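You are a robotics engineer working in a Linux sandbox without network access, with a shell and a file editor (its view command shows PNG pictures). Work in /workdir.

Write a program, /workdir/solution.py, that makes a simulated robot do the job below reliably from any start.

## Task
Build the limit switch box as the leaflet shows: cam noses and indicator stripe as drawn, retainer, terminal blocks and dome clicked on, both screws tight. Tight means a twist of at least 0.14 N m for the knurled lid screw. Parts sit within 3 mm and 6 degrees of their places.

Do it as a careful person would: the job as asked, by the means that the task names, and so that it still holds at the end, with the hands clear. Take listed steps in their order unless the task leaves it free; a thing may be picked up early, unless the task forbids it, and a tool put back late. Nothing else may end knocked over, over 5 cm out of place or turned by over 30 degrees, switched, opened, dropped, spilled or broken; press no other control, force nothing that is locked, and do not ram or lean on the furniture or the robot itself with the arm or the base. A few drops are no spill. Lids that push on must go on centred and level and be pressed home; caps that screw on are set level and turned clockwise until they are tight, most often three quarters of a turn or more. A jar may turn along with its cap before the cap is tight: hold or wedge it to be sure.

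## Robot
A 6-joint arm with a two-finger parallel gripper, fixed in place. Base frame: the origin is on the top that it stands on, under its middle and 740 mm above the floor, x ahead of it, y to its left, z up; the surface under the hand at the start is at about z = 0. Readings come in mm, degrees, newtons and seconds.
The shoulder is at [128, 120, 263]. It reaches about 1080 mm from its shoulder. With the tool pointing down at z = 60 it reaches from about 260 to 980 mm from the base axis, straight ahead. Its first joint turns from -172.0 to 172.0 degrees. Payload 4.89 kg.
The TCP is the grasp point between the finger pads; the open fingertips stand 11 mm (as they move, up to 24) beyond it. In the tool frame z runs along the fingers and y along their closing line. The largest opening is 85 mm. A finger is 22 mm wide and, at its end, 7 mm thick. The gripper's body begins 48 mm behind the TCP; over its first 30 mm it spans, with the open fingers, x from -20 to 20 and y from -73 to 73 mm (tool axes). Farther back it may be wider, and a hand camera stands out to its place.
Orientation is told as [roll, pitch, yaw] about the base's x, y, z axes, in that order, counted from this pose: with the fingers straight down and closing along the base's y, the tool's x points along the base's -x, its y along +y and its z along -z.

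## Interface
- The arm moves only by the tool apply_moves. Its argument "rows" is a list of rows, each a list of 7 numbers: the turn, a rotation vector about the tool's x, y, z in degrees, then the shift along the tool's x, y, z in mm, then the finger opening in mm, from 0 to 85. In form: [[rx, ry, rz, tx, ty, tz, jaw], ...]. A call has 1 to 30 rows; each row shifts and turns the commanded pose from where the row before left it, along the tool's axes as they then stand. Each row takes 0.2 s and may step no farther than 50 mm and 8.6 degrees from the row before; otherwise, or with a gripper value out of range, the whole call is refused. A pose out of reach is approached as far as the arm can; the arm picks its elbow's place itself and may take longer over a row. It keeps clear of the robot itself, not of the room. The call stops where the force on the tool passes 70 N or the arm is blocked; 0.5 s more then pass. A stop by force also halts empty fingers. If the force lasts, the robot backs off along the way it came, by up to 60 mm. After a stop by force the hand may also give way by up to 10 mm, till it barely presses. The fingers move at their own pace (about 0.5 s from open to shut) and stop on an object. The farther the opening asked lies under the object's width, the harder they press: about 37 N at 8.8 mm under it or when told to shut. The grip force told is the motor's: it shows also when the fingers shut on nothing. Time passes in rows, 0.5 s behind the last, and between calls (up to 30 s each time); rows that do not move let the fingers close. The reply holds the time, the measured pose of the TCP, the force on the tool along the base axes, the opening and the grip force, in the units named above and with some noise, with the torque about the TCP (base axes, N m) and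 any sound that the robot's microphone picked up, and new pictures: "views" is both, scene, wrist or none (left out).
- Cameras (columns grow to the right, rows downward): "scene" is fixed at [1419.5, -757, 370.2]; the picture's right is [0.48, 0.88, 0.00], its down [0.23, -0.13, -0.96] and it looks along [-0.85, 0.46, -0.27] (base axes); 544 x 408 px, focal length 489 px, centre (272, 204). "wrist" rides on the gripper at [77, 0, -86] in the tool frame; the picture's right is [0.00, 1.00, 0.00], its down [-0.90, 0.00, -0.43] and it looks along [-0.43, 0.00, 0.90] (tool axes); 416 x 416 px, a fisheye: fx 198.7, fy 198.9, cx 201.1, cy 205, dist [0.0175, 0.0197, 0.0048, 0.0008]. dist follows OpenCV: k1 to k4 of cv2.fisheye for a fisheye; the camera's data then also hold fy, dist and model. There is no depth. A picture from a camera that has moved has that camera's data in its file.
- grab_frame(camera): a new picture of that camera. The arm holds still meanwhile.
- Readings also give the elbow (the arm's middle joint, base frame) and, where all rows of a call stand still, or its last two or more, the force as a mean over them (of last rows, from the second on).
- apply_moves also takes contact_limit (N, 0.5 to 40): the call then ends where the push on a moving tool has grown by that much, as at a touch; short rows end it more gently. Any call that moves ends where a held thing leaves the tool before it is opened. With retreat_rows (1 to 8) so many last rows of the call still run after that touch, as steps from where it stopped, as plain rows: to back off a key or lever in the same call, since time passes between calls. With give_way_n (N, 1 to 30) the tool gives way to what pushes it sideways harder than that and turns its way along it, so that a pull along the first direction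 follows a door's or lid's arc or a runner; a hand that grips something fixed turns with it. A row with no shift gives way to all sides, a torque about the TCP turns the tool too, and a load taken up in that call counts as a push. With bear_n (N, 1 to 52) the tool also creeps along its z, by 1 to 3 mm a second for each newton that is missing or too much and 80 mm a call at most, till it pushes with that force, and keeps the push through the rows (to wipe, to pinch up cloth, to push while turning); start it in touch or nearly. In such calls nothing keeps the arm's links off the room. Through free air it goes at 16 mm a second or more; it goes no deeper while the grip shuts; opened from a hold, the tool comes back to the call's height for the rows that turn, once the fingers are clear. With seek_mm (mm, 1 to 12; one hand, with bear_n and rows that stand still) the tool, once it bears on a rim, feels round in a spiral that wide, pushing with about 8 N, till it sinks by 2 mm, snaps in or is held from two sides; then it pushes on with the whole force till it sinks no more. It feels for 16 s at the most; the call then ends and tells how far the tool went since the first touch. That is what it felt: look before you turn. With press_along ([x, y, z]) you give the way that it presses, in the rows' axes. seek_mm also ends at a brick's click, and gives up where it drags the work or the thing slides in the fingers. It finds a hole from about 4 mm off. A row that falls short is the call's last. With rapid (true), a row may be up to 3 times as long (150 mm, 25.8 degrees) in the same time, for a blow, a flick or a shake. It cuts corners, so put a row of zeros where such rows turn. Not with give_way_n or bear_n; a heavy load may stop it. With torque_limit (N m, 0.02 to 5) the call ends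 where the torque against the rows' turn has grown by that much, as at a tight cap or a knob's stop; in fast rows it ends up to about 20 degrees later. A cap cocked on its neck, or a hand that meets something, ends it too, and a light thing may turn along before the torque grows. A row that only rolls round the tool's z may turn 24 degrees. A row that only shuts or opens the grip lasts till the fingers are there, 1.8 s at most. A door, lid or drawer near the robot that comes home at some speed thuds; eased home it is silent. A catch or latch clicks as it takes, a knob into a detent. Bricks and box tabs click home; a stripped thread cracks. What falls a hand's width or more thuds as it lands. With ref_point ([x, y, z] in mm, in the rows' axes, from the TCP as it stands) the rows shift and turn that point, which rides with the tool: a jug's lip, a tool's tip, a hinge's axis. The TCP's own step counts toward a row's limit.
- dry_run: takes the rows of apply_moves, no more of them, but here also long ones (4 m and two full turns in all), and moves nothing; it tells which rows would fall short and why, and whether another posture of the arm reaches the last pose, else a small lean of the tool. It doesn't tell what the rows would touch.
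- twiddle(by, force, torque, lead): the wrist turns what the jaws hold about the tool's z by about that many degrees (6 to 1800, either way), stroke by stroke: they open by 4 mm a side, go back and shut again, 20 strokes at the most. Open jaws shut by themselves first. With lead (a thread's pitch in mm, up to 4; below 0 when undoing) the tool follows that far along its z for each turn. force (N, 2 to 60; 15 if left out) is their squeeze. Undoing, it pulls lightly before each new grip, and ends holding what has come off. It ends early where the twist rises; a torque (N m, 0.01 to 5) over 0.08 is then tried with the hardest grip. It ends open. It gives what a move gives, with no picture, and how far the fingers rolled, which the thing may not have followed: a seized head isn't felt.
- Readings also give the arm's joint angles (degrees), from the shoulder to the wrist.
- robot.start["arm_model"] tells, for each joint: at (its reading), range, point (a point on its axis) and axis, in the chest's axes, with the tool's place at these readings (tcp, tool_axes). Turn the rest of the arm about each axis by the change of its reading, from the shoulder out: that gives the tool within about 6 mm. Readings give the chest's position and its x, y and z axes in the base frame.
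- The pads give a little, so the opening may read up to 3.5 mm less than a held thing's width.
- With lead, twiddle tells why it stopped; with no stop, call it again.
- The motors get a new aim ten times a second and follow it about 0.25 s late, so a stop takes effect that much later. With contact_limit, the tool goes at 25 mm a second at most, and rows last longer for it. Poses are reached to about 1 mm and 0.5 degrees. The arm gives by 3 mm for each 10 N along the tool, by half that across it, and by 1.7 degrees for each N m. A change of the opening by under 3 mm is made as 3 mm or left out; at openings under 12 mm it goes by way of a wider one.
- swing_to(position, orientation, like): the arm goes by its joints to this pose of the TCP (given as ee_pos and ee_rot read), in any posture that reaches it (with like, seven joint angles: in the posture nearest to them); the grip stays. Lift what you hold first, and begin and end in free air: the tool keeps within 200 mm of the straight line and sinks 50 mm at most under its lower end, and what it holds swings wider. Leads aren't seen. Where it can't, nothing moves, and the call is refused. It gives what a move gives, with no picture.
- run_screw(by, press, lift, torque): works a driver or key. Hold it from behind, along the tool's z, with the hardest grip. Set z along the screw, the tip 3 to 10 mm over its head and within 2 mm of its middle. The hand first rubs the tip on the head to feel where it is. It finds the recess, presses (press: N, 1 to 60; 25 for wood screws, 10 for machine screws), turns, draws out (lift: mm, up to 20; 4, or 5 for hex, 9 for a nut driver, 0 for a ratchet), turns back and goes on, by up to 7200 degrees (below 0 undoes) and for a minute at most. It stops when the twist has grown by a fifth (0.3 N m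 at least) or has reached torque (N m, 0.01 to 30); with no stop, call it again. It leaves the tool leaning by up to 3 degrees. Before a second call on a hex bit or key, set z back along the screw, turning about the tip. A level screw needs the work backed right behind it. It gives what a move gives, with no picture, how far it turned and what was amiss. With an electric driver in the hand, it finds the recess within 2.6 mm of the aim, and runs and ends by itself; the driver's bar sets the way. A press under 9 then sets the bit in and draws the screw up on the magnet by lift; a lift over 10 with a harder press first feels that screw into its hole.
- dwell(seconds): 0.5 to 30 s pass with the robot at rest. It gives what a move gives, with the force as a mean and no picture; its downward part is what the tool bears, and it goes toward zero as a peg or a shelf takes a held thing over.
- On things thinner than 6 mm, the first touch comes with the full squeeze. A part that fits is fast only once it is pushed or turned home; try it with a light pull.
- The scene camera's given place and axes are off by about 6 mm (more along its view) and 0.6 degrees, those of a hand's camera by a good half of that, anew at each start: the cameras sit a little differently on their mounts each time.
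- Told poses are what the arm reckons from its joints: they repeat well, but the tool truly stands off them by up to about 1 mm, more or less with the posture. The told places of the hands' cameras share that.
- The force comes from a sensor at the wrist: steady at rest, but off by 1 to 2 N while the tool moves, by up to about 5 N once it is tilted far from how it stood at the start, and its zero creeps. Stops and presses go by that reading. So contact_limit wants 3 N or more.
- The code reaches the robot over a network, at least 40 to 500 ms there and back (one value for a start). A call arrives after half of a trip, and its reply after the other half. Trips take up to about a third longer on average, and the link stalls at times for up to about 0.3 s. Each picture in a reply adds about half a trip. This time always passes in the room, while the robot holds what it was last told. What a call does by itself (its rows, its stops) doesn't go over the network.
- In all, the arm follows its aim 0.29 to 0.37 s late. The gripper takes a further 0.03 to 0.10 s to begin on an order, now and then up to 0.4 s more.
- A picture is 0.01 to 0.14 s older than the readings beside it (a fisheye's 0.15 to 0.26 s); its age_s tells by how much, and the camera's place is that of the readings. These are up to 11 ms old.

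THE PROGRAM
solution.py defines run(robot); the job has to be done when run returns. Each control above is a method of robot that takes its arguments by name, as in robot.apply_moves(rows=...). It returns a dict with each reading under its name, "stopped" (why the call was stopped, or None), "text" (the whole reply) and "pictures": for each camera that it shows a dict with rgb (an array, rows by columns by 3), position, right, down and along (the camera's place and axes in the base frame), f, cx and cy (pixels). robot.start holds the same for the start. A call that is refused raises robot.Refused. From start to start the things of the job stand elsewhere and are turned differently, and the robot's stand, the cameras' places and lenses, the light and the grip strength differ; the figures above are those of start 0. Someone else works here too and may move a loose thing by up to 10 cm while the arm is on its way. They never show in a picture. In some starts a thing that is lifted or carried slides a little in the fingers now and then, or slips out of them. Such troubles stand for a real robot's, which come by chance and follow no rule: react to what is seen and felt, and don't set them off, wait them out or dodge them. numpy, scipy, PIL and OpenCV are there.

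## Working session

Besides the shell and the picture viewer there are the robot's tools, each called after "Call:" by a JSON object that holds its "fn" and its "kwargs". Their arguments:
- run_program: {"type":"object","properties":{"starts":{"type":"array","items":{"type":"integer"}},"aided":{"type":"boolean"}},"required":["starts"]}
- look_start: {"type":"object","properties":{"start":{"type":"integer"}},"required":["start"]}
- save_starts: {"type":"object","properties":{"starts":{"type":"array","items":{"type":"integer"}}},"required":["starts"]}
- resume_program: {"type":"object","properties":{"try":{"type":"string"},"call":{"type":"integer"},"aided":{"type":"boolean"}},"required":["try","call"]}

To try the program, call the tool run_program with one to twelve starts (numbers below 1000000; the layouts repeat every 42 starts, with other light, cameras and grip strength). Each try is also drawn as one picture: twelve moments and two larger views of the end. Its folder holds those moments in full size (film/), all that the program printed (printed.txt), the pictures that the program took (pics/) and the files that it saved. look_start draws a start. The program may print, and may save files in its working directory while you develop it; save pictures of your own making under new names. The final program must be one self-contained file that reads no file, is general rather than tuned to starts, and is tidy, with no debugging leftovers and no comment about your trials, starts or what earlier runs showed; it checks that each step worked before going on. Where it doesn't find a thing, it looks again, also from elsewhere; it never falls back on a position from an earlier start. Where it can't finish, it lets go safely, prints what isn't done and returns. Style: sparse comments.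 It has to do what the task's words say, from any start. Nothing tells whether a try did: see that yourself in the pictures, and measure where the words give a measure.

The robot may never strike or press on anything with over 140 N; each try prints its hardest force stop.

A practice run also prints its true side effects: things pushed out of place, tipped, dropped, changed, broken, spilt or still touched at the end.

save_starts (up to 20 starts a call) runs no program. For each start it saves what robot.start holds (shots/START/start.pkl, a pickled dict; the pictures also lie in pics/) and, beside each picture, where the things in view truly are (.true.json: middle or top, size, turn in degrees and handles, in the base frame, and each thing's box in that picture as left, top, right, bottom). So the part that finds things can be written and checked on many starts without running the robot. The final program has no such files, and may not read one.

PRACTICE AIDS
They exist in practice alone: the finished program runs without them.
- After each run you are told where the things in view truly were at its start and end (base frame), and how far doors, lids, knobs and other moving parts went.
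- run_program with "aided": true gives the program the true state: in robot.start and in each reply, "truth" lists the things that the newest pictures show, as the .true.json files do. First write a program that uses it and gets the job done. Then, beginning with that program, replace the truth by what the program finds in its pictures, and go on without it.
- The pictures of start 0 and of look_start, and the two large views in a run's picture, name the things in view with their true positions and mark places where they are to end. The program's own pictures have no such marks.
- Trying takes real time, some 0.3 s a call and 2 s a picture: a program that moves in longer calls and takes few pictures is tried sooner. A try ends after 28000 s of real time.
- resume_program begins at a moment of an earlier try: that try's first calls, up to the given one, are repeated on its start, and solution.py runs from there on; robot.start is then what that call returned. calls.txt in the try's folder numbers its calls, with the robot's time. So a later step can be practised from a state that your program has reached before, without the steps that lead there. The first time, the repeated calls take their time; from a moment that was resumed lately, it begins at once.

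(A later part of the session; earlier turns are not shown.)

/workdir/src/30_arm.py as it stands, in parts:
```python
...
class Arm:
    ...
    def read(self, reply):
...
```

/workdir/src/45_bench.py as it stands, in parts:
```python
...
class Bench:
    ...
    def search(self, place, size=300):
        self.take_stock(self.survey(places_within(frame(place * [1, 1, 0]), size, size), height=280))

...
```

```bash
cd /workdir && echo == 62; cut -c1-200 runs/023_start62/trace.txt | tail -22; echo == 97; W=260 dev/brief.sh 023_start97 | head -14; echo == 75; W=170 dev/brief.sh 023_start75;  echo == 85; W=170 dev/brief.sh 023_start85 | head -40
```

```text
== 62
22 apply_m {n:11, j:85} t=51.7 p=[739.5, -402.2, 315.5] r=[0.0, -0.2, -50.5] F=[0.47, 0.3, 0.45] T=[-0.09, 0.07, 0.0] o=85.1 g=0.1 the upper arm leant on something, up to 4 N
23 apply_m {n:15, j:85} t=55.4 p=[740.3, -316.6, 314.6] r=[0.0, 0.1, -135.0] F=[0.2, 0.11, 0.0] T=[-0.03, 0.01, -0.01] o=85.1 g=0.0 
24 pic 9
25 apply_m {n:15, j:85} t=59.3 p=[656.1, -317.3, 315.6] r=[0.1, 0.0, -48.1] F=[0.25, 0.45, 0.23] T=[-0.05, 0.03, 0.0] o=85.1 g=0.1 
26 pic 10
27 apply_m {n:16, j:85} t=63.3 p=[486.9, 102.6, 316.5] r=[-0.2, 0.1, -96.5] F=[0.13, -0.21, 0.29] T=[0.03, 0.02, -0.01] o=85.1 g=0.1 
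28 apply_m {n:4, j:85} t=64.8 p=[488.0, 102.8, 315.4] r=[-0.2, 0.1, -96.5] F=[0.03, -0.33, 0.31] T=[0.06, 0.02, 0.01] o=85.1 g=0.1 
29 pic 11
30 apply_m {n:12, j:85} t=68.1 p=[488.2, -149.5, 314.9] r=[0.2, -0.2, -39.5] F=[0.31, 0.76, -0.34] T=[-0.12, 0.08, 0.0] o=85.1 g=0.1 
31 pic 12
32 apply_m {n:15, j:85} t=72.0 p=[572.4, -232.7, 314.8] r=[0.3, -0.1, 45.4] F=[0.16, 0.86, -0.15] T=[-0.13, 0.02, -0.01] o=85.1 g=0.0 
33 pic 13
34 apply_m {n:14, j:85} t=75.6 p=[404.0, -65.0, 314.2] r=[-0.1, 0.0, -30.5] F=[0.14, -0.09, 0.1] T=[0.08, 0.1, 0.0] o=85.1 g=0.2 
35 pic 14
36 apply_m {n:15, j:85} t=79.7 p=[824.4, -317.0, 315.1] r=[0.2, 0.1, -42.4] F=[0.43, 0.4, 0.65] T=[-0.07, 0.03, -0.01] o=85.1 g=0.0 
37 pic 15
38 apply_m {n:19, j:85} t=84.3 p=[319.1, 18.2, 314.6] r=[0.0, 0.0, -15.6] F=[0.19, 0.41, 0.2] T=[-0.05, 0.15, 0.0] o=85.1 g=0.1 
39 pic 16
40 apply_m {n:16, j:85} t=88.3 p=[739.6, 19.0, 315.6] r=[0.1, 0.0, -108.2] F=[0.36, 0.71, 0.22] T=[-0.14, -0.01, -0.01] o=85.1 g=0.0 
41 pic 17
# 41 way []
42 apply_m {n:3, j:85} t=91.7 p=[739.5, 19.1, 315.6] r=[0.1, 0.0, -108.2] F=[-0.02, 0.69, -0.07] T=[-0.11, 0.02, -0.01] o=85.1 g=0.1 
== 97
# 59 hold 1 0.13 [-0.1  0.1 -0. ] [ 0. -0.  0.]
# 187 MISHAP the hand has no room at the seat
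# 202 MISHAP the hand has no room at the seat
# 217 MISHAP the hand has no room at the seat
# 232 MISHAP the hand has no room at the seat
# 247 MISHAP the hand has no room at the seat
# 262 MISHAP the hand has no room at the seat
# 277 MISHAP the hand has no room at the seat
# 292 MISHAP the hand has no room at the seat
# 307 MISHAP the hand has no room at the seat
# 322 MISHAP the hand has no room at the seat
# 337 MISHAP the hand has no room at the seat
# 352 MISHAP the hand has no room at the seat
# 367 MISHAP the hand has no room at the seat
== 75
# 95 hold 1 0.27 [-0.3 -0.  -0. ] [-0.   0.   0.2]
# 192 gap 32.2 [ 0.2 -0.7]
# 218 gap 22.9 [-0.1 -0.1]
# 244 gap 14.2 [0.5 0.2]
# 330 hold 1 0.33 [ 0.1 -0.3  0. ] [-0.   0.  -0.4]
# 480 drag [ 18. -27.   0.]
# 496 MISHAP the fingers did not close on the lid screw
# 500 drag [ 18. -27.   0.]
# 508 found lid screw [ 661.7 -294.8    0.5] 2 85 0.42
# 508 drag [ 18. -27.   0.]
# 516 examine [ 674.5 -347.3    3.4] {lid scre:(0.39 0.39)}
# 516 found lid screw [ 662.1 -295.3    0. ] 1 82 0.39
# 516 drag [ 18. -27.   0.]
# 525 examine [ 674.1 -347.5    5. ] {lid scre:(0.4 0.4)}
# 525 found lid screw [ 661.3 -295.4    0.5] 2 83 0.4
# 525 drag [ 18. -27.   0.]
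# 533 examine [ 675.1 -347.7    4.4] {lid scre:(0.41 0.41)}
# 533 found lid screw [ 661.6 -294.7    0.8] 1 86 0.41
# 533 drag [ 18. -27.   0.]
# 541 examine [ 674.5 -347.2    3.2] {lid scre:(0.39 0.39)}
# 541 found lid screw [ 662.3 -294.2    0.3] 0 83 0.39
# 541 drag [ 18. -27.   0.]
# 549 examine [ 674.7 -346.6    4.2] {lid scre:(0.4 0.4)}
# 549 found lid screw [ 662.  -294.5    0.3] 0 83 0.4
# 549 drag [ 18. -27.   0.]
# 558 found lid screw [ 660.1 -293.7    5.2] 3 86 0.44
# 558 drag [ 18. -27.   0.]
== 85
# 37 way [(20, 0, 0), (220, 0, 0)]
# 41 leaflet 2 0.46 [ 5.2 -2.1 -0.8] 0.8
# 44 leaflet held 2.7 [ 0.5  1.  -1.4]
# 54 leaflet 2 0.47 [0.1 0.8 0.1] -0.2
# 133 pre 0.32 0.48 [ 0.4 -0.3  0. ]
# 137 hold 1 0.17 [-0.3 -0.1 -0. ] [-0.   0.   0.1]
# 150 inspect shaft 0.39 [ 0.2 -0.2 -0.4] [ 0.2 -0.   1.6]
# 166 gap 28.3 [ 0.8 -0. ]
# 215 gap 10.1 [ 0.9 -0.4]
# 241 gap 31.8 [-0.2  0.2]
# 267 gap 21.8 [-0.  -0.2]
# 282 found microswitch [ 249.5 -598.2   -0.6] -53 0 0.44
# 308 pre 0.01 0.64 [-4.1  1.2  0. ]
# 308 MISHAP the retainer is not where it was
# 312 examine [  89.6 -441.1    4.9] {retainer:(0.05 -0.1)}
# 394 hold 1 0.32 [-0.1  0.3 -0. ] [ 0.  -0.   0.5]
# 461 found grey terminal block [ 884.7 -315.6    7.3] -101 90 0.44
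548 twiddle {by:1800, force:15, torque:0.21, lead:0.8} t=1390.2 p=[427.8, -369.3, 106.8] F=[0.3, -0.57, -0.75] o=26.0 fingers rolled: 433.0 | strokes: 5 | stopped: the tw
549 twiddle {by:30, force:15, torque:0.21, lead:0.8} t=1401.9 p=[427.8, -369.4, 106.8] F=[0.11, -1.09, -0.63] o=26.0 fingers rolled: 0.0 | strokes: 2 | stopped: the twist
# 579 hold 1 0.17 [-0.   0.3  0.1] [6.  0.  7.2]
# 583 hold 1 0.63 [-0.2 -6.9  0. ] [ 0.  -0.  -9.6]
# 585 gap 54.8 [0.2 0.8]
# 588 gap 37.0 [ 3.7 -0. ]
# 600 inspect lid screw 0.23 [ 5.5  0.6 -2.6] [-0.3  0.7 -0. ]
# 639 examine [832.5 -52.5  12. ] {microswi:(0.2 0.14), lid scre:(0.3 0.3)}
# 698 MISHAP the lid screw was not found
# 773 MISHAP the lid screw was not found
# 846 MISHAP the lid screw was not found
# 850 leaflet 2 0.63 [ 0.4 -1.  -1.9] -0.0
# 853 leaflet held 2.7 [ 0.8  0.7 -0.9]
# 863 leaflet 2 0.65 [-0.7  0.7 -0.9] -0.2
```

```bash
cd /workdir && grep -B3 -A2 leant runs/023_start91/trace.txt | cut -c1-220; grep '^#' runs/023_start62/trace.txt | cut -c1-200; cat dev/sk.py; cat dev/calls.sh; dev/calls.sh 023_start85 565 602
```

```text
31 pic 13
32 apply_m {n:11, j:85} t=70.2 p=[398.5, -202.6, 315.3] r=[0.1, 0.1, -51.0] F=[-0.38, -0.23, 0.83] T=[-0.02, -0.02, -0.01] o=85.1 g=0.1 
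33 pic 14
34 apply_m {n:15, j:85} t=74.4 p=[566.1, -622.2, 314.9] r=[0.1, -0.1, -70.9] F=[0.06, -0.45, 0.64] T=[0.04, -0.03, 0.0] o=85.1 g=0.0 the upper arm leant on something, up to 10 N
35 apply_m {n:16, j:85} t=78.5 p=[651.0, -622.9, 315.0] r=[0.0, 0.1, 23.4] F=[0.37, -0.36, 0.64] T=[0.07, 0.08, -0.01] o=85.1 g=0.1 
36 pic 15
# 19 large [ 331.2 -773.8] 1 [0.14, 0.48, 0.18]
# 19 large [ 503.8 -335. ] 1 [0.61, 0.29, 0.49]
# 19 large [ 246.  -293.5] 1 [0.23, 0.32, 0.74]
# 21 large [ 723.8 -212.5] 2 [0.11, 0.46, 0.18]
# 41 way []
"""sk.py RUN from to: montage of sketches"""
import sys,pickle,cv2,numpy as np
sys.path.insert(0,'/workdir/dev');from vis import mont
S=pickle.load(open(f'/workdir/runs/{sys.argv[1]}/log.pkl','rb'))['sketch'];r=list(map(int,sys.argv[2:]))
S=[s for s in S if any(a<=s[0]<=b for a,b in zip(r[::2],r[1::2]))]
mont([cv2.imdecode(np.frombuffer(s[1],np.uint8),1)[...,::-1] for s in S],6,'/workdir/v/a.jpg',[s[0] for s in S])
#!/bin/bash
awk -v a=$2 -v b=$3 '{n=($1=="#")?$2:$1} n>=a&&n<=b' /workdir/runs/$1/trace.txt | grep -v ' pic ' | sed -E 's/apply_m //; s/ T=\[[^]]*\]//; s/; the commanded pose is now the measured one//; s/the tool went since the first touch/went/; s/it sank and bears again, or is held from two sides/SANK/; s/, /,/g' | cut -c1-${W:-230}
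565 {n:8,j:0} t=1446.8 p=[699.0,-345.7,59.5] r=[-0.2,0.2,-40.1] F=[0.32,-0.36,-1.12] o=17.2 g=43.8 
566 {contact_limit:4,n:8,j:0} t=1449.5 p=[699.3,-345.9,26.8] r=[-0.2,0.1,-40.1] F=[0.0,-0.8,0.7] o=17.2 g=43.8 stopped in row 8: touch
567 {n:3,j:27} t=1451.1 p=[699.2,-345.9,26.7] r=[-0.2,0.1,-40.1] F=[-0.4,-0.83,-0.06] o=26.9 g=0.1 
568 {n:5,j:27} t=1453.0 p=[699.3,-345.9,71.2] r=[-0.2,0.1,-40.1] F=[-0.6,-0.47,-0.38] o=26.9 g=0.0 
569 {n:6,j:85} t=1455.5 p=[747.5,-386.4,84.9] r=[0.0,-14.9,-40.2] F=[0.57,-0.22,-0.4] o=85.3 g=0.2 
571 {n:19,j:85} t=1460.5 p=[686.4,-375.8,84.7] r=[-0.2,-15.2,-160.0] F=[0.83,-1.08,-1.28] o=85.3 g=0.1 
# 572 examine [ 720.  -363.5    5.5] {lid scre:(0.54 0.54)}
# 572 found lid screw [ 745.5 -385.3    1.9] -130 83 0.54
# 572 fitting 73 40 -43 33
573 {n:30,j:33} t=1471.6 p=[693.3,-341.8,100.5] r=[-25.0,19.4,68.0] F=[0.4,0.2,-0.9] o=33.6 g=0.1 
574 {n:11,j:33} t=1474.7 p=[688.8,-333.4,67.2] r=[0.3,40.2,128.4] F=[1.14,1.01,-1.48] o=33.6 g=0.1 
# 575 pre 0.6 0.54 [ 0.1 -0.4 -0.1]
576 {n:4,j:33} t=1476.8 p=[688.7,-333.4,54.9] r=[0.3,40.2,128.4] F=[0.53,1.48,-1.69] o=33.6 g=0.1 
577 {contact_limit:6,n:8,j:33} t=1479.3 p=[688.9,-333.6,27.3] r=[0.3,40.2,128.4] F=[0.76,1.22,-1.43] o=33.6 g=0.1 
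578 {n:3,j:0} t=1481.0 p=[688.8,-333.6,27.4] r=[0.3,40.2,128.4] F=[0.57,1.15,-1.26] o=17.6 g=44.0 
# 578 closed 17.2 17.6 44.0
# 579 hold 1 0.17 [-0.   0.3  0.1] [6.  0.  7.2]
580 {n:5,j:0} t=1483.4 p=[689.1,-334.0,67.0] r=[0.3,40.1,128.4] F=[0.62,1.07,-2.16] o=17.6 g=44.1 
581 {n:30,j:0} t=1490.3 p=[572.5,-352.9,167.6] r=[-0.9,-43.0,-89.6] F=[1.5,1.3,-2.3] o=17.6 g=43.7 
582 {n:2,j:0} t=1491.5 p=[572.6,-352.7,167.4] r=[-0.9,-43.0,-89.5] F=[1.62,1.17,-2.53] o=17.6 g=43.8 
# 583 hold 1 0.63 [-0.2 -6.9  0. ] [ 0.  -0.  -9.6]
# 583 hold 29 0.73 [ 0.5 -0.1  0.3] [-0.  -0.7  0. ]
# 583 drift 0.51 [-0.   0.   0.4] 0.01
584 {n:5,j:0} t=1493.9 p=[572.7,-353.1,163.0] r=[8.1,-42.3,-102.4] F=[1.55,1.13,-2.42] o=17.6 g=44.0 
585 {contact_limit:5,n:16,j:0} t=1495.3 p=[572.3,-352.8,159.4] r=[8.1,-42.3,-102.4] F=[1.6,1.2,-1.7] o=17.6 g=44.0 stopped in row 3: touch
# 585 gap 54.8 [0.2 0.8]
586 {bear_n:10,seek_mm:4,n:3,j:0} t=1510.2 p=[575.8,-353.9,142.2] r=[9.4,-42.7,-103.7] F=[0.78,0.86,4.69] o=17.2 g=44.0 went: [3.3,-1.0,-17.0] | stopped in row 3: SANK
587 {bear_n:2,n:4,j:0} t=1511.9 p=[575.9,-353.6,142.1] r=[9.4,-43.0,-103.8] F=[0.89,0.73,2.36] o=17.2 g=43.8 
588 {contact_limit:5,n:11,j:0} t=1513.1 p=[575.8,-353.6,141.6] r=[9.3,-42.7,-103.6] F=[1.6,0.9,-2.7] o=17.2 g=43.9 stopped in row 3: touch
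# 588 gap 37.0 [ 3.7 -0. ]
589 {bear_n:10,seek_mm:4,n:3,j:0} t=1520.3 p=[579.2,-351.3,104.4] r=[10.9,-44.0,-103.1] F=[4.28,2.18,0.52] o=17.2 g=44.1 went: [1.9,1.5,-12.9] | stopped in row 3: SANK
590 {bear_n:2,n:4,j:0} t=1522.0 p=[579.3,-351.3,104.3] r=[11.0,-44.2,-103.3] F=[0.91,1.26,2.1] o=17.2 g=43.4 
591 {contact_limit:5,n:1,j:0} t=1523.3 p=[579.3,-351.0,104.2] r=[11.1,-44.4,-103.4] F=[1.1,1.4,-1.7] o=17.2 g=43.3 stopped in row 1: touch
# 591 gap -0.4 [7.2 2.6]
592 {bear_n:8.0,n:8,j:0} t=1525.7 p=[579.6,-351.0,104.0] r=[11.1,-44.2,-103.5] F=[0.09,1.72,7.28] o=17.2 g=43.5 
# 592 press 8.0 -0.6 False
593 {bear_n:2,n:5,j:0} t=1527.6 p=[579.7,-351.1,104.1] r=[11.0,-44.0,-103.4] F=[0.74,1.22,3.2] o=17.2 g=43.7 
594 {n:3,j:24} t=1529.7 p=[580.0,-351.2,103.7] r=[11.1,-44.0,-103.5] F=[3.06,0.52,-2.08] o=23.9 g=0.1 
595 {n:7,j:24} t=1532.0 p=[579.1,-351.8,182.2] r=[11.0,-44.0,-103.4] F=[1.28,0.46,-2.39] o=23.9 g=0.0 
596 {n:4,j:24} t=1533.6 p=[579.7,-351.0,184.0] r=[11.0,-44.0,-103.4] F=[1.14,0.29,-2.36] o=23.9 g=0.0 
597 {n:16,j:85} t=1538.3 p=[536.5,-369.4,136.6] r=[0.1,-15.2,-180.0] F=[0.58,-1.2,-1.1] o=85.3 g=0.1 
599 {n:15,j:85} t=1542.5 p=[569.7,-383.2,143.9] r=[-0.2,-29.9,-99.6] F=[1.2,0.1,-1.4] o=85.3 g=0.0 
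# 600 inspect lid screw 0.23 [ 5.5  0.6 -2.6] [-0.3  0.7 -0. ]
601 {n:13,j:85} t=1547.5 p=[572.3,-369.8,280.2] r=[-0.2,-0.1,-145.6] F=[0.26,-0.73,-0.18] o=85.3 g=0.1 
```

View /workdir/runs/023_start62/film.png

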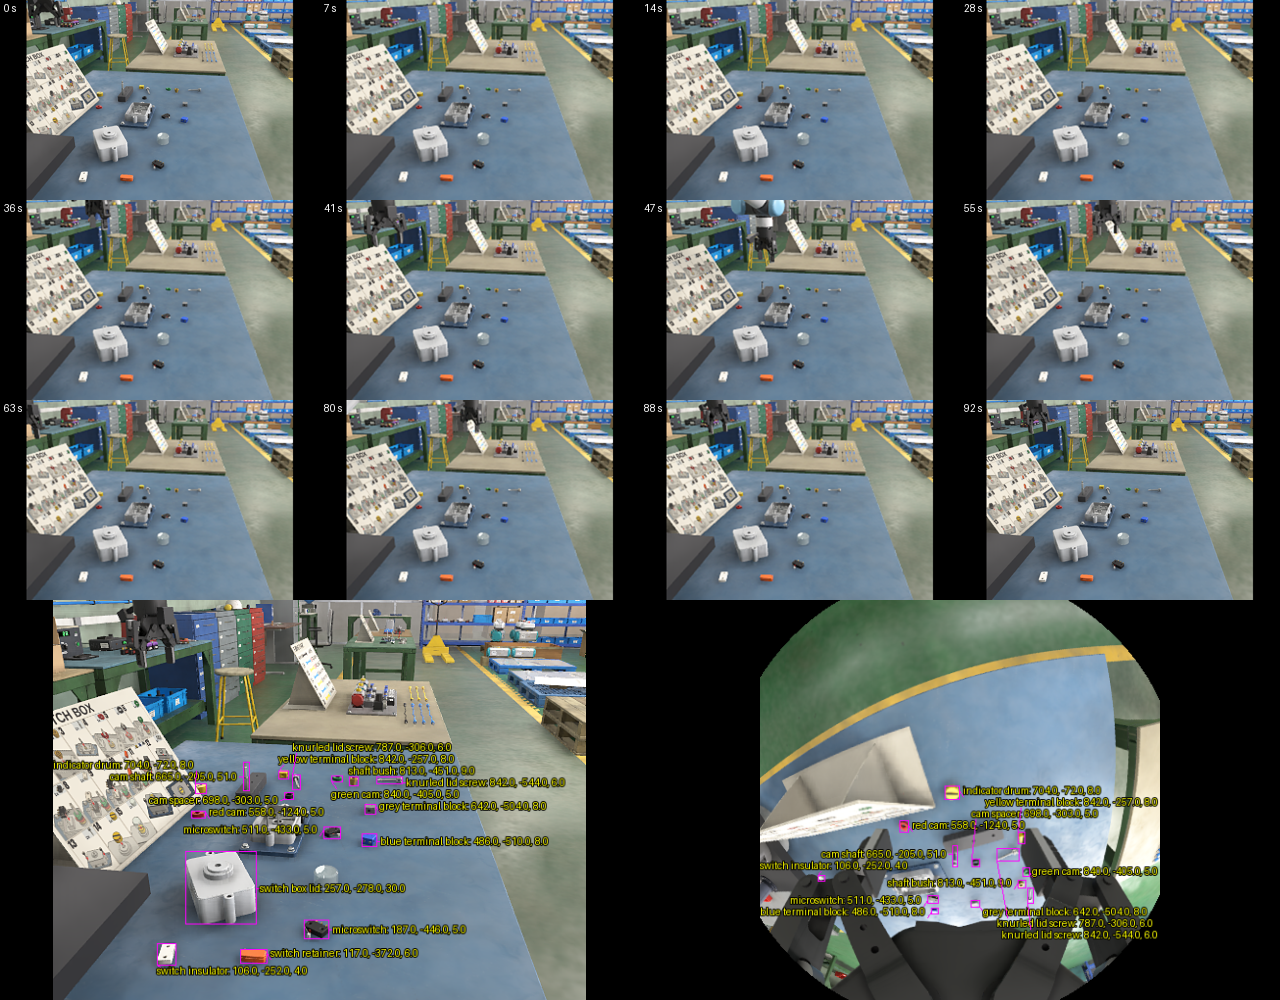

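```bash
cd /workdir && cat src/55_leaflet.py; python3 dev/sk.py 023_start85 579 600; cp v/a.jpg v/b.jpg; python3 dev/sk.py 023_start64 454 457; cp v/a.jpg v/c.jpg; python3 dev/sk.py 023_start57 514 518; python3 -c "
import cv2,numpy as np
I=[cv2.imread(f'/workdir/v/{n}.jpg') for n in 'bca'];w=max(i.shape[1] for i in I)
cv2.imwrite('/workdir/v/a.jpg',np.vstack([np.pad(i,((0,0),(0,w-i.shape[1]),(0,0))) for i in I]))"
```

```text
# ---------------------------------------------------------------- making way for the arm

LEAFLET_GRIP = BOARD @ frame((0, BOARD_SIZE[1] - 3, -2.5), (90, 0, 0))


def slid(home, along, back, yaw):
    """The leaflet's pose after sliding along the table's edge, back toward it, and about its near rear corner."""
    return home @ flat(along - 210, back + 190, 0, yaw) @ flat(210, -190)


def foot_gaps(leaflet, things):
    """How far each thing is from the ground that the leaflet covers."""
    local = [carry(inv(leaflet) @ thing.pose, thing.shape.points) for thing in things]
    return np.array([np.maximum(np.abs(points[:, 0]) - 210, -points[:, 1]).min() for points in local])


def upper_arm_places(target):
    """Where the upper arm would be for the many ways in which the hand can come to a target."""
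    options = itertools.product(range(0, 360, 30), (-30, -15, 0, 15, 30, 45))
    in_reach, _, _, links = posture(np.array([pointing_down(target, yaw, lean) for yaw, lean in options]))
    return links[in_reach, :17]


def leaflet_way(home, offset, box, things):
    """Offsets that take the leaflet to where the arm can get at all things; none if it is best left where it is."""
    things = [thing for thing in things if carry(inv(home), thing.middle)[1] < 110]
    targets = [thing.middle * [1, 1, 0] + 30 * EZ for thing in things] + [around_base(-80, 500, 300)]
    arms = [links for links in map(upper_arm_places, targets) if len(links)]
    gaps = foot_gaps(slid(home, *offset), things)

    def hindrance(offset):
        shares = [(board_gap(slid(home, *offset), links) > LINK_RADII[:17] + 18).all(1).mean() for links in arms]
        return np.maximum(0.6 - np.array(shares), 0).sum()

    def cost(way):
        along, back, yaw = way[-1]
        leaflet = slid(home, *way[-1])
        crowding = np.maximum(np.minimum(gaps, 50) - foot_gaps(leaflet, things), 0).sum()
        corner = np.linalg.norm((carry(leaflet @ BOARD, (-210, 305, 0)) - SHOULDER)[:2])
        return 400 * hindrance(way[-1]) + crowding + 0.5 * back + 2.5 * yaw + 0.3 * abs(corner - 340)

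    def free(way):
        # The table ends close behind the leaflet, along the box's length.
        if np.diff([carry(inv(box) @ pose, (0, 90, 0))[1] for pose in (home, slid(home, *way[-1]))]) > 58:
            return False
        corners = [offset, *way]
        passed = np.vstack([np.linspace(a, b, 8) for a, b in zip(corners, corners[1:])])
        return all((foot_gaps(slid(home, *at), things) > np.minimum(gaps, 14) - 4).all() for at in passed)

    now = hindrance(offset)
    if now < 0.25:
        return []
    ways = [[(offset[0] + 20, back, yaw), (offset[0] + along, back, yaw)]
            for along in range(20, 280, 20) for back in (0, 20, 40) for yaw in (0, 5, 10, 15, 20)]
    return next((way for way in sorted(ways, key=cost) if hindrance(way[-1]) < now - 0.2 and free(way)), [])
```

View /workdir/v/a.jpg

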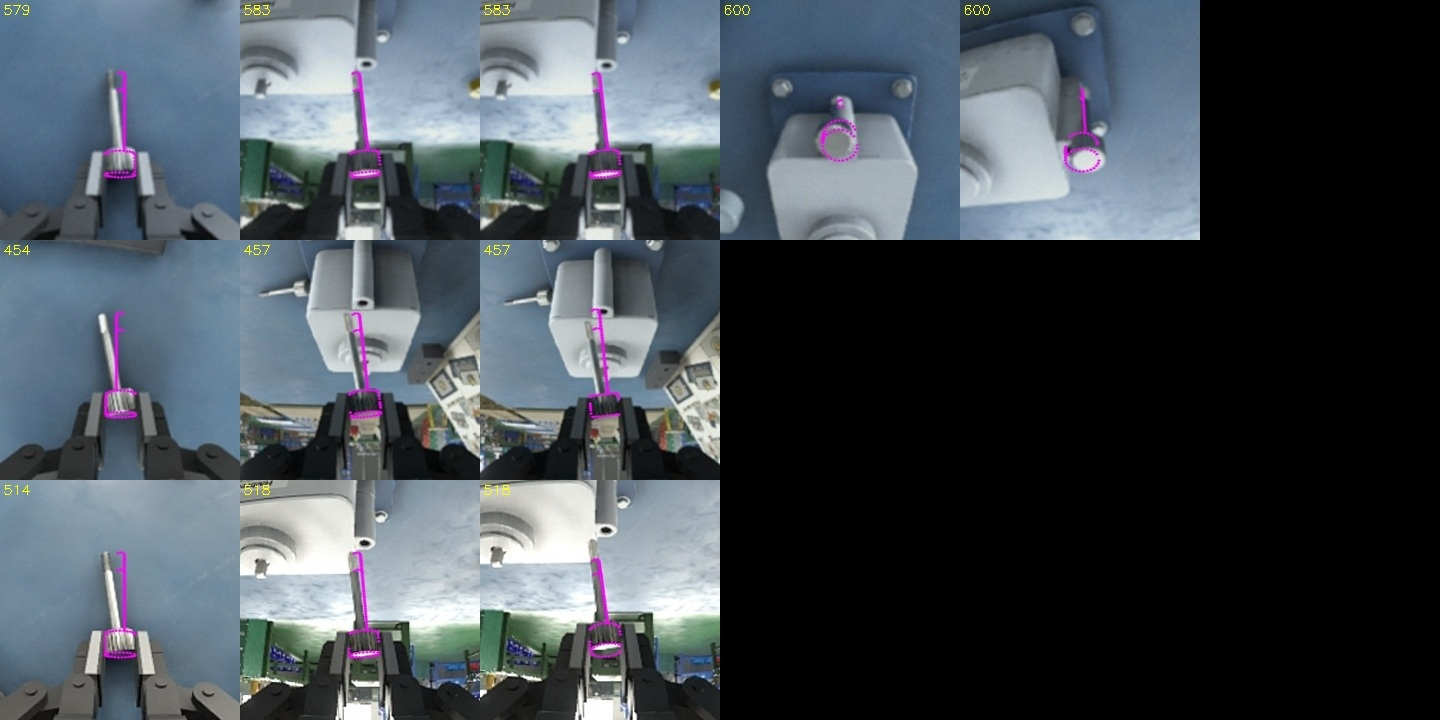

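```bash
cd /workdir && python3 - <<'E'
import glob,re
for f in sorted(glob.glob('runs/023_*/trace.txt')):
    L=open(f).read().split('\n')
    for i,l in enumerate(L):
        if 'found lid screw' in l and 'fitting' in L[i+1]:
            yaw=float(l.split()[-3]);out=[];hand=None
            for m in L[i+1:i+30]:
                if ' closed ' in m: out.append(m.split()[4])
                if ' hold ' in m or ' gap ' in m: out.append(re.sub(r'\s+',' ',m.split(' ',2)[2]))
                if hand is None and 'j:0}' in m: hand=float(re.search(r'r=\[[^,]*,[^,]*,([^\]]*)\]',m).group(1))
                if 'found' in m or 'inspect' in m: break
            print(f[9:16],L[i+1].split(' ',3)[3],'slant',round((hand-yaw+180)%180-90),' | '.join(out)[:150])
E
dev/calls.sh 023_start75 476 512 | cut -c1-170; dev/calls.sh 023_start97 176 190 | cut -c1-170
```

```text
start52 77 40 -43 31 slant 0 17.1 | hold 1 0.47 [-0. -0.1 0.1] [-6.3 -0. -7.5] | hold 1 0.65 [-0. 0.8 0. ] [-0. -0. 1.9] | hold 29 0.69 [-2. 0.2 1.9] [ 0. -2.3 0.6] | gap 3.9 [0.7
start52 60 48 -35 31 slant 0 17.1 | hold 1 0.6 [-0.2 1.4 0.2] [-4. -0. -3.6] | hold 1 0.47 [-0.1 0.3 -0. ] [-0. 0. 0.2] | hold 29 0.51 [-0.9 0.1 0.3] [-0. -0.9 0.1] | gap 5.5 [-0.
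start57 60 48 -35 31 slant -1 17.1 | hold 1 0.62 [-0.1 -1.1 0.2] [ 3.1 -0. 2.8] | hold 1 0.65 [0.1 0.3 0. ] [ 0. -0. 1.5] | hold 29 0.65 [-0. -0.1 0.1] [-0. -0.4 -0. ] | gap 4.1 [-
start57 73 40 -43 33 slant -12 17.9 | hold 1 0.22 [ 0.4 0.6 -0.3] [ 5.8 -0. 6.9] | hold 1 0.29 [-0.1 -5.6 0. ] [-0. -0. -7.3] | hold 29 0.48 [-16.1 -1.8 9.3] [ -0.5 -15.4 -3.8]
start57 60 48 -35 31 slant 0 17.1 | hold 1 0.63 [-0.2 0.8 0.3] [-1.6 -0. -1.5] | hold 1 0.63 [-0.1 -0.1 -0. ] [-0. 0. 0.3] | hold 29 0.65 [ 1.4 0. -1.3] [-0. 1.3 0.2] | gap 3.6 [-
start64 73 40 -43 33 slant -11 18.1 | hold 1 0.23 [-0.2 -0.4 0.1] [-1.8 0. -2.1] | hold 1 0.29 [-0.3 -5.6 0. ] [-0. -0. -7.8] | hold 29 0.32 [10.3 0.2 -9.4] [-0. 11.6 0. ] | gap 53.
start64 62 40 -43 31 slant 1 17.2 | hold 1 0.48 [ 0.9 0.7 -0.6] [ 3. -0. 3.6] | hold 1 0.67 [-0. 0.5 -0. ] [-0. -0. 0.5] | hold 29 0.69 [ 9.9 0.5 -9.3] [-0.1 11.3 0.6] | gap 6.3 [
start72 60 48 -35 31 slant 0 17.1 | hold 1 0.53 [ 0.2 -0.6 -0.1] [ 2.8 -0. 2.5] | hold 1 0.66 [0. 0.7 0. ] [ 0. -0. 1.6] | hold 29 0.68 [-1. -0.2 0.5] [ 0. -1.4 -0.4] | gap 4.3 [-
start72 60 48 -35 31 slant 0 17.1 | hold 1 0.48 [ 0.3 -0.9 -0.2] [ 4.7 -0. 4.2] | hold 1 0.63 [0. 0.6 0. ] [ 0. -0. 1.3] | hold 29 0.67 [ 2.3 -0.1 -1.6] [ 0. 2.2 -0.1] | gap 4.2 [
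start76 62 40 -43 31 slant -1 17.2 | hold 1 0.5 [ 0.7 -0.8 -0.5] [-5.9 -0. -7. ] | hold 1 0.74 [-0. 1.2 0. ] [ 0. -0. 2.] | hold 29 0.77 [-1.8 -0.2 1.7] [-0. -2. -0.3] | gap 3.7 [-
start76 60 48 -35 31 slant 0 17.2 | hold 1 0.61 [ 0.2 0.3 -0.1] [-1.9 -0. -1.7] | hold 1 0.62 [ 0.1 -0.4 0. ] [ 0. -0. -0.5] | hold 29 0.69 [-2. -0.1 1.5] [-0. -2. -0.1] | gap 5.0
start83 62 40 -43 31 slant 0 17.1 | hold 1 0.54 [ 0.1 0.5 -0. ] [ 6. -0. 7.1] | hold 1 0.72 [ 0.1 -0.9 0. ] [-0. -0. -1.3] | hold 29 0.78 [-2.3 0.2 2. ] [ 0. -2.7 0.3] | gap 4.0 [
start83 60 48 -35 31 slant -1 17.1 | hold 1 0.49 [ 0.2 -1. -0.1] [ 3.2 -0. 2.9] | hold 1 0.62 [0.2 2.2 0. ] [ 0. -0. 3.6] | hold 29 0.68 [ 2.3 -0. -1.5] [ 0. 1.8 -0.1] | gap 8.4 [-
start85 62 40 -43 31 slant 0 17.2 | hold 1 0.65 [-0.5 -0.1 0.4] [ 2.2 -0. 2.7] | hold 1 0.7 [-0.1 0.7 -0. ] [ 0. -0. 1.3] | hold 29 0.73 [-0.7 -0.1 0.3] [ 0. -0.9 -0.1] | gap 3.5 
start85 73 40 -43 33 slant -12 17.6 | hold 1 0.17 [-0. 0.3 0.1] [6. 0. 7.2] | hold 1 0.63 [-0.2 -6.9 0. ] [ 0. -0. -9.6] | hold 29 0.73 [ 0.5 -0.1 0.3] [-0. -0.7 0. ] | gap 54.8 [0.
start88 60 48 -35 31 slant -1 17.3 | hold 1 0.55 [ 0.3 0.8 -0.1] [-3.5 -0. -3.2] | hold 1 0.68 [-0. -0.3 0. ] [-0. -0. -1.1] | hold 29 0.7 [-0.5 0.2 0.2] [-0. -0.7 0.4] | gap 4.1 [
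start88 60 48 -35 31 slant 0 17.3 | hold 1 0.46 [ 0.3 -0.6 -0.2] [ 2.6 -0. 2.4] | hold 1 0.53 [0.1 0.5 0. ] [-0. -0. 0.9] | hold 29 0.66 [ 4.9 0.2 -2.2] [-0. 3.7 0.7]
start88 61 56 -27 31 slant 1 17.3 | hold 1 0.5 [ 0.1 0.4 -0. ] [-0.9 -0. -0.6] | hold 1 0.65 [ 0.1 -0.4 0. ] [-0. -0. -1.6] | hold 29 0.66 [ 0.6 0. -0.1] [0. 0.5 0. ] | gap 4.3 [ 
start91 77 40 -43 31 slant 0 17.0 | hold 1 0.62 [-0.5 0.3 0.4] [ 5.3 -0. 6.3] | hold 1 0.69 [-0.2 -0.3 -0. ] [-0. -0. -0.9] | hold 29 0.74 [-0.6 0.2 0.3] [-0. -0.8 0.3] | gap 3.4 
start91 60 48 -35 31 slant 0 17.0 | hold 1 0.6 [-0. -1.1 0.1] [ 2.4 -0. 2.1] | hold 1 0.7 [-0.1 1.5 -0. ] [-0. -0. 2.4] | hold 29 0.72 [-0.7 0.1 0.3] [-0. -0.8 0.1] | gap 4.2 [-0.
# 476 inspect lid 0.7 [-0.2  0.1 -0.3] [ 0.   0.  -0.1]
# 476 CHECKPOINT 13 t 1009.3 real 874 cpu 89
477 {n:13,j:85} t=1014.2 p=[678.3,-308.4,91.0] r=[0.0,-15.4,60.1] F=[-0.54,-0.87,-0.75] o=85.1 g=0.1 
479 {n:19,j:85} t=1018.9 p=[677.9,-370.8,91.1] r=[0.3,-14.7,-60.0] F=[-0.61,-0.3,-0.11] o=85.1 g=0.0 
# 480 examine [ 660. -340.   12.] {shaft:(0.49 0.49),insulato:(0.42 0.33),grey ter:(0.3 0.3),lid scre:(0.68 0.68),dome:(0.23 0.23)}
# 480 found lid screw [ 654.5 -302.7    1.8] 5 83 0.68
# 480 way []
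# 480 drag [ 18. -27.   0.]
481 {n:12,j:0} t=1032.9 p=[659.9,-366.9,82.0] r=[0.4,-0.3,-0.1] F=[-0.68,-0.76,-0.03] o=0.0 g=36.4 
482 {contact_limit:4,n:9,j:0} t=1035.7 p=[660.0,-367.5,41.0] r=[0.4,-0.3,-0.1] F=[-0.8,-0.3,1.1] o=0.0 g=36.1 stopped in row 9: touch
483 {bear_n:5,n:13,j:0} t=1039.1 p=[677.6,-394.7,30.3] r=[0.4,-0.3,-0.1] F=[0.0,-0.3,0.3] o=0.0 g=36.0 
484 {n:5,j:0} t=1040.8 p=[677.2,-394.6,70.4] r=[0.4,-0.3,-0.1] F=[-1.32,0.37,-0.64] o=0.0 g=36.0 
485 {n:6,j:85} t=1043.2 p=[706.0,-354.8,84.4] r=[-0.1,-14.9,0.3] F=[-0.32,-0.61,0.31] o=84.9 g=0.2 
487 {n:30,j:85} t=1050.2 p=[636.3,-343.3,84.3] r=[0.3,-15.3,160.3] F=[-0.43,-0.33,-0.03] o=84.9 g=0.1 
488 {n:1,j:85} t=1051.1 p=[636.3,-343.2,84.5] r=[0.3,-15.3,160.3] F=[-0.47,0.09,0.26] o=84.9 g=0.0 
# 489 examine [ 669.8 -354.9    5.7] {lid scre:(0.45 0.45)}
# 489 found lid screw [ 654.2 -305.8    5.3] 9 84 0.45
# 489 staging 329 0 0 35
490 {n:25,j:35} t=1062.1 p=[663.8,-370.1,74.5] r=[-0.2,0.1,-46.6] F=[-0.48,-0.78,0.07] o=34.7 g=0.0 
# 491 pre 0.45 0.45 [-0.1  0.6  0. ]
492 {n:4,j:35} t=1064.0 p=[663.0,-369.3,62.0] r=[-0.2,0.1,-46.6] F=[-1.02,-0.85,0.15] o=34.7 g=0.0 
493 {contact_limit:6,n:8,j:35} t=1066.4 p=[663.2,-369.5,34.1] r=[-0.2,0.1,-46.6] F=[-0.19,-0.38,-0.15] o=34.7 g=0.1 
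494 {n:3,j:0} t=1068.1 p=[666.2,-370.8,40.0] r=[0.1,-0.2,-46.7] F=[5.86,-1.1,9.06] o=0.0 g=41.3 
# 494 closed 17.2 0.0 41.3
495 {n:3,j:35} t=1070.5 p=[666.3,-370.7,40.4] r=[0.2,-0.2,-46.7] F=[-0.01,-1.34,0.25] o=34.7 g=0.0 
496 {n:5,j:35} t=1072.3 p=[663.7,-370.0,74.0] r=[-0.3,-0.2,-46.7] F=[-0.85,-0.42,-0.26] o=34.7 g=0.0 
# 496 MISHAP the fingers did not close on the lid screw
497 {n:7,j:85} t=1075.0 p=[684.8,-361.9,88.0] r=[-0.1,-14.9,-39.8] F=[-0.9,-0.78,0.6] o=85.1 g=0.2 
499 {n:15,j:85} t=1078.9 p=[668.9,-330.3,94.5] r=[0.0,-30.0,40.1] F=[-0.38,-1.5,-1.1] o=85.1 g=0.1 
# 500 examine [ 657.3 -339.2    8.7] {lid scre:(0.57 0.57)}
# 500 found lid screw [ 657.4 -295.2    3.1] 5 84 0.57
# 500 way []
# 500 drag [ 18. -27.   0.]
501 {n:11,j:0} t=1083.8 p=[657.6,-361.2,82.1] r=[0.0,0.0,0.2] F=[-0.42,-0.61,0.16] o=0.0 g=40.9 
502 {contact_limit:4,n:9,j:0} t=1086.7 p=[657.9,-361.4,41.0] r=[0.0,0.0,0.2] F=[-0.7,0.0,0.7] o=0.0 g=41.0 stopped in row 9: touch
503 {bear_n:5,n:13,j:0} t=1090.0 p=[675.4,-388.2,30.7] r=[0.0,0.0,0.2] F=[-0.4,0.2,0.1] o=0.0 g=40.9 
504 {n:5,j:0} t=1091.8 p=[675.6,-387.9,71.2] r=[0.0,0.0,0.2] F=[-0.94,-0.58,0.16] o=0.0 g=40.6 
505 {n:6,j:85} t=1094.2 p=[706.2,-348.1,85.5] r=[-0.2,-14.8,0.1] F=[-0.33,-0.41,-0.19] o=84.9 g=0.1 
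507 {n:27,j:85} t=1100.5 p=[656.3,-347.4,92.0] r=[0.4,-30.2,179.6] F=[-0.4,-0.61,0.74] o=84.9 g=0.0 
# 508 examine [ 670.5 -347.6    6.5] {lid scre:(0.42 0.42)}
# 508 found lid screw [ 661.7 -294.8    0.5] 2 85 0.42
# 508 way []
# 508 drag [ 18. -27.   0.]
509 {n:27,j:0} t=1112.1 p=[662.2,-361.1,78.9] r=[-0.1,0.1,-0.3] F=[-0.58,-0.97,0.42] o=0.0 g=40.3 
510 {contact_limit:4,n:9,j:0} t=1114.7 p=[662.2,-361.1,35.7] r=[-0.1,0.2,-0.3] F=[-0.8,0.5,0.3] o=0.0 g=41.2 
511 {bear_n:5,n:13,j:0} t=1118.1 p=[679.9,-388.6,23.8] r=[-0.1,0.1,-0.3] F=[-1.3,2.1,3.5] o=0.0 g=40.7 
512 {n:5,j:0} t=1119.8 p=[679.9,-388.6,62.4] r=[-0.1,0.1,-0.3] F=[-0.6,-0.44,-0.01] o=0.0 g=40.3 
# 176 inspect green cam 0.57 [-0.4 -0.4  0.2] [0.1 0.3 2.8]
# 176 CHECKPOINT 5 t 353.5 real 331 cpu 27
177 {n:9,j:85} t=356.9 p=[412.7,-316.7,90.2] r=[0.0,-15.0,-100.0] F=[0.46,0.48,-0.32] o=85.2 g=0.0 
179 {n:19,j:85} t=361.5 p=[391.4,-258.6,90.5] r=[-0.2,-15.0,140.1] F=[0.73,-0.58,0.32] o=85.2 g=0.0 
# 180 examine [ 418.8 -281.2   12. ] {spacer:(0.21 0.2),microswi:(0.61 0.61)}
# 180 found microswitch [ 419.6 -285.1   -0.8] 85 0 0.61
# 180 fitting 2 0 0 48
181 {n:20,j:48} t=370.4 p=[420.0,-284.6,63.6] r=[0.0,0.5,-95.2] F=[0.18,-0.45,0.25] o=48.4 g=0.1 
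# 182 pre 0.68 0.61 [-0.2 -0.7 -0. ]
183 {n:4,j:48} t=372.1 p=[420.0,-284.8,52.3] r=[0.0,0.5,-94.7] F=[0.1,-0.53,0.47] o=48.4 g=0.0 
184 {contact_limit:6,n:8,j:48} t=374.5 p=[420.2,-284.8,23.6] r=[0.0,0.5,-94.7] F=[-0.02,-0.21,0.29] o=48.4 g=0.0 
185 {n:3,j:0} t=376.0 p=[420.2,-284.7,23.7] r=[0.0,0.5,-94.7] F=[0.05,-0.17,0.35] o=34.0 g=48.3 
# 185 closed 33.9 34.0 48.3
# 186 hold 1 0.62 [ 0.2 -0.4  0. ] [-0.  -0.   0.5]
187 {n:5,j:0} t=377.8 p=[420.3,-285.2,64.3] r=[0.0,0.5,-94.7] F=[0.03,-0.1,-0.26] o=34.0 g=48.2 
# 187 MISHAP the hand has no room at the seat
188 {n:6,j:0} t=379.9 p=[449.1,-296.0,55.9] r=[-0.1,0.3,-99.7] F=[0.24,-0.22,0.21] o=34.0 g=48.2 
189 {contact_limit:4,n:7,j:0} t=382.1 p=[449.3,-296.4,23.9] r=[-0.1,0.3,-99.7] F=[0.0,-0.4,0.7] o=34.0 g=48.6 stopped in row 7: touch
190 {n:3,j:44} t=383.6 p=[449.3,-296.3,23.9] r=[-0.1,0.3,-99.7] F=[-0.05,-0.35,0.28] o=43.9 g=0.0 
```

```bash
cd /workdir && grep -E '^# (23[5-9]|24[0-3]|25[3-9]|260|27[0-9]|28[0-9]) ' runs/023_start83/trace.txt | cut -c1-140; python3 dev/sk.py 023_start83 236 243 255 260 272 280; sed -n '/^def best_lie/,/^def /p' src/40_find.py; cat dev/slides.py
```

```text
# 236 pre 0.67 0.62 [-0.1 -0.1 -0.1]
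# 239 closed 33.9 33.9 37.3
# 240 hold 1 0.58 [ 0.1 -0.1  0. ] [-0.  -0.   0.2]
# 243 hold 1 0.17 [ 0.1 -0.1  0. ] [-0.  -0.   0.3]
# 243 hold 29 0.37 [ 3.2 -0.4  0. ] [0.  0.4 0.4]
# 243 MISHAP the microswitch has slid in the fingers
# 253 pre 0.61 0.6 [ 0.4 -0.4 -0.3]
# 256 closed 33.9 33.9 37.5
# 257 hold 1 0.54 [-0.1 -0.2  0. ] [ 0. -0. -0.]
# 260 hold 1 0.16 [-0.  -0.2  0. ] [-0.  -0.   0.6]
# 260 hold 29 0.35 [ 3.2 -0.3  0. ] [ 0.  -0.2 -0.5]
# 260 MISHAP the microswitch has slid in the fingers
# 270 pre 0.59 0.58 [ 0.3 -0.2 -0.3]
# 273 closed 33.9 33.9 38.6
# 274 hold 1 0.52 [-0.3 -0.1  0. ] [-0.  -0.  -0.4]
# 277 hold 1 0.44 [-0.1 -0.1 -0. ] [-0.   0.   0.1]
# 277 hold 29 0.44 [-0.3 -0.   0. ] [-0.  -0.3  0.3]
# 277 drift 0.74 [-0.1 -0.   0. ] 0.03
# 279 gap -0.6 [ 0.4 -0.3]
# 280 press 8.0 -0.6 False
# 287 inspect microswitch 0.43 [-0.2 -0.2  0.5] [-0.2  0.1  1. ]
# 287 CHECKPOINT 6 t 575.0 real 478 cpu 46
def best_lie(kind, place, radius, views, screens):
    """How a part of this kind would lie near this place to look like the pictures, and how well it would."""
    fits = []
    for rank, turn in enumerate(kind.rests):
        poses = [frame(place) @ pose for pose in kind.resting(turn)]
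        pose, score = locate(kind.shape, poses, views, radius, screens, keep=4)
        fits.append((pose, score - 0.03 * (rank > 0)))
    pose, score = max(fits, key=lambda fit: fit[1])
    # It may lie askew on something else.
    askew = refine(kind.shape, pose, views, FREE, screens, reaches=(5, 4, 3, 2, 1.5))
    askew_score = match_score(kind.shape, askew, views, screens) - (0.02 if kind is SCREW else 0.12)
    return (askew, askew_score) if askew_score > score else (pose, score)
"""slides.py RUN...: true motion in the fingers between the two in-hand pictures"""
exec(open('/workdir/dev/lib.py').read())
for run in sys.argv[1:]:
    D=pickle.load(open(f'/workdir/runs/{run}/log.pkl','rb'));tr=open(f'/workdir/runs/{run}/trace.txt').read().split('\n')
    holds={}
    for l in tr:
        w=l.split()
        if l.startswith('#') and w[2] in('hold','MISHAP'): holds.setdefault(w[1],[]).append(' '.join(w[2:]))
    prev=None
    for l in D['log']:
        if l['tag'] not in holds or not holds[l['tag']][0].startswith('hold'): continue
        T=l['tool'];c=[(np.linalg.norm(np.array(t['centre'])-T[:3,3]),t) for t in l['truth'] if 'leaflet' not in t['name']]
        d,t=min(c,key=lambda x:x[0]);loc=carry(inv(T),t['centre']);first=sum(h.startswith('hold') for h in holds[l['tag']])==1
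        if first: prev=(t['name'],loc,t.get('tilt'));continue
        c=[t for _,t in c if t['name']==prev[0]]
        if not c: print(run,l['tag'],prev[0],'unseen');continue
        t=min(c,key=lambda t:np.linalg.norm(np.array(t['centre'])-T[:3,3]));loc=carry(inv(T),t['centre'])
        if np.abs(loc-prev[1]).max()>1.3 or any('slid' in h for h in holds[l['tag']]): print(run[4:],l['tag'],t['name'],(loc-prev[1]).round(1),'tilt',t.get('tilt'),' | '.join(holds[l['tag']]))
```

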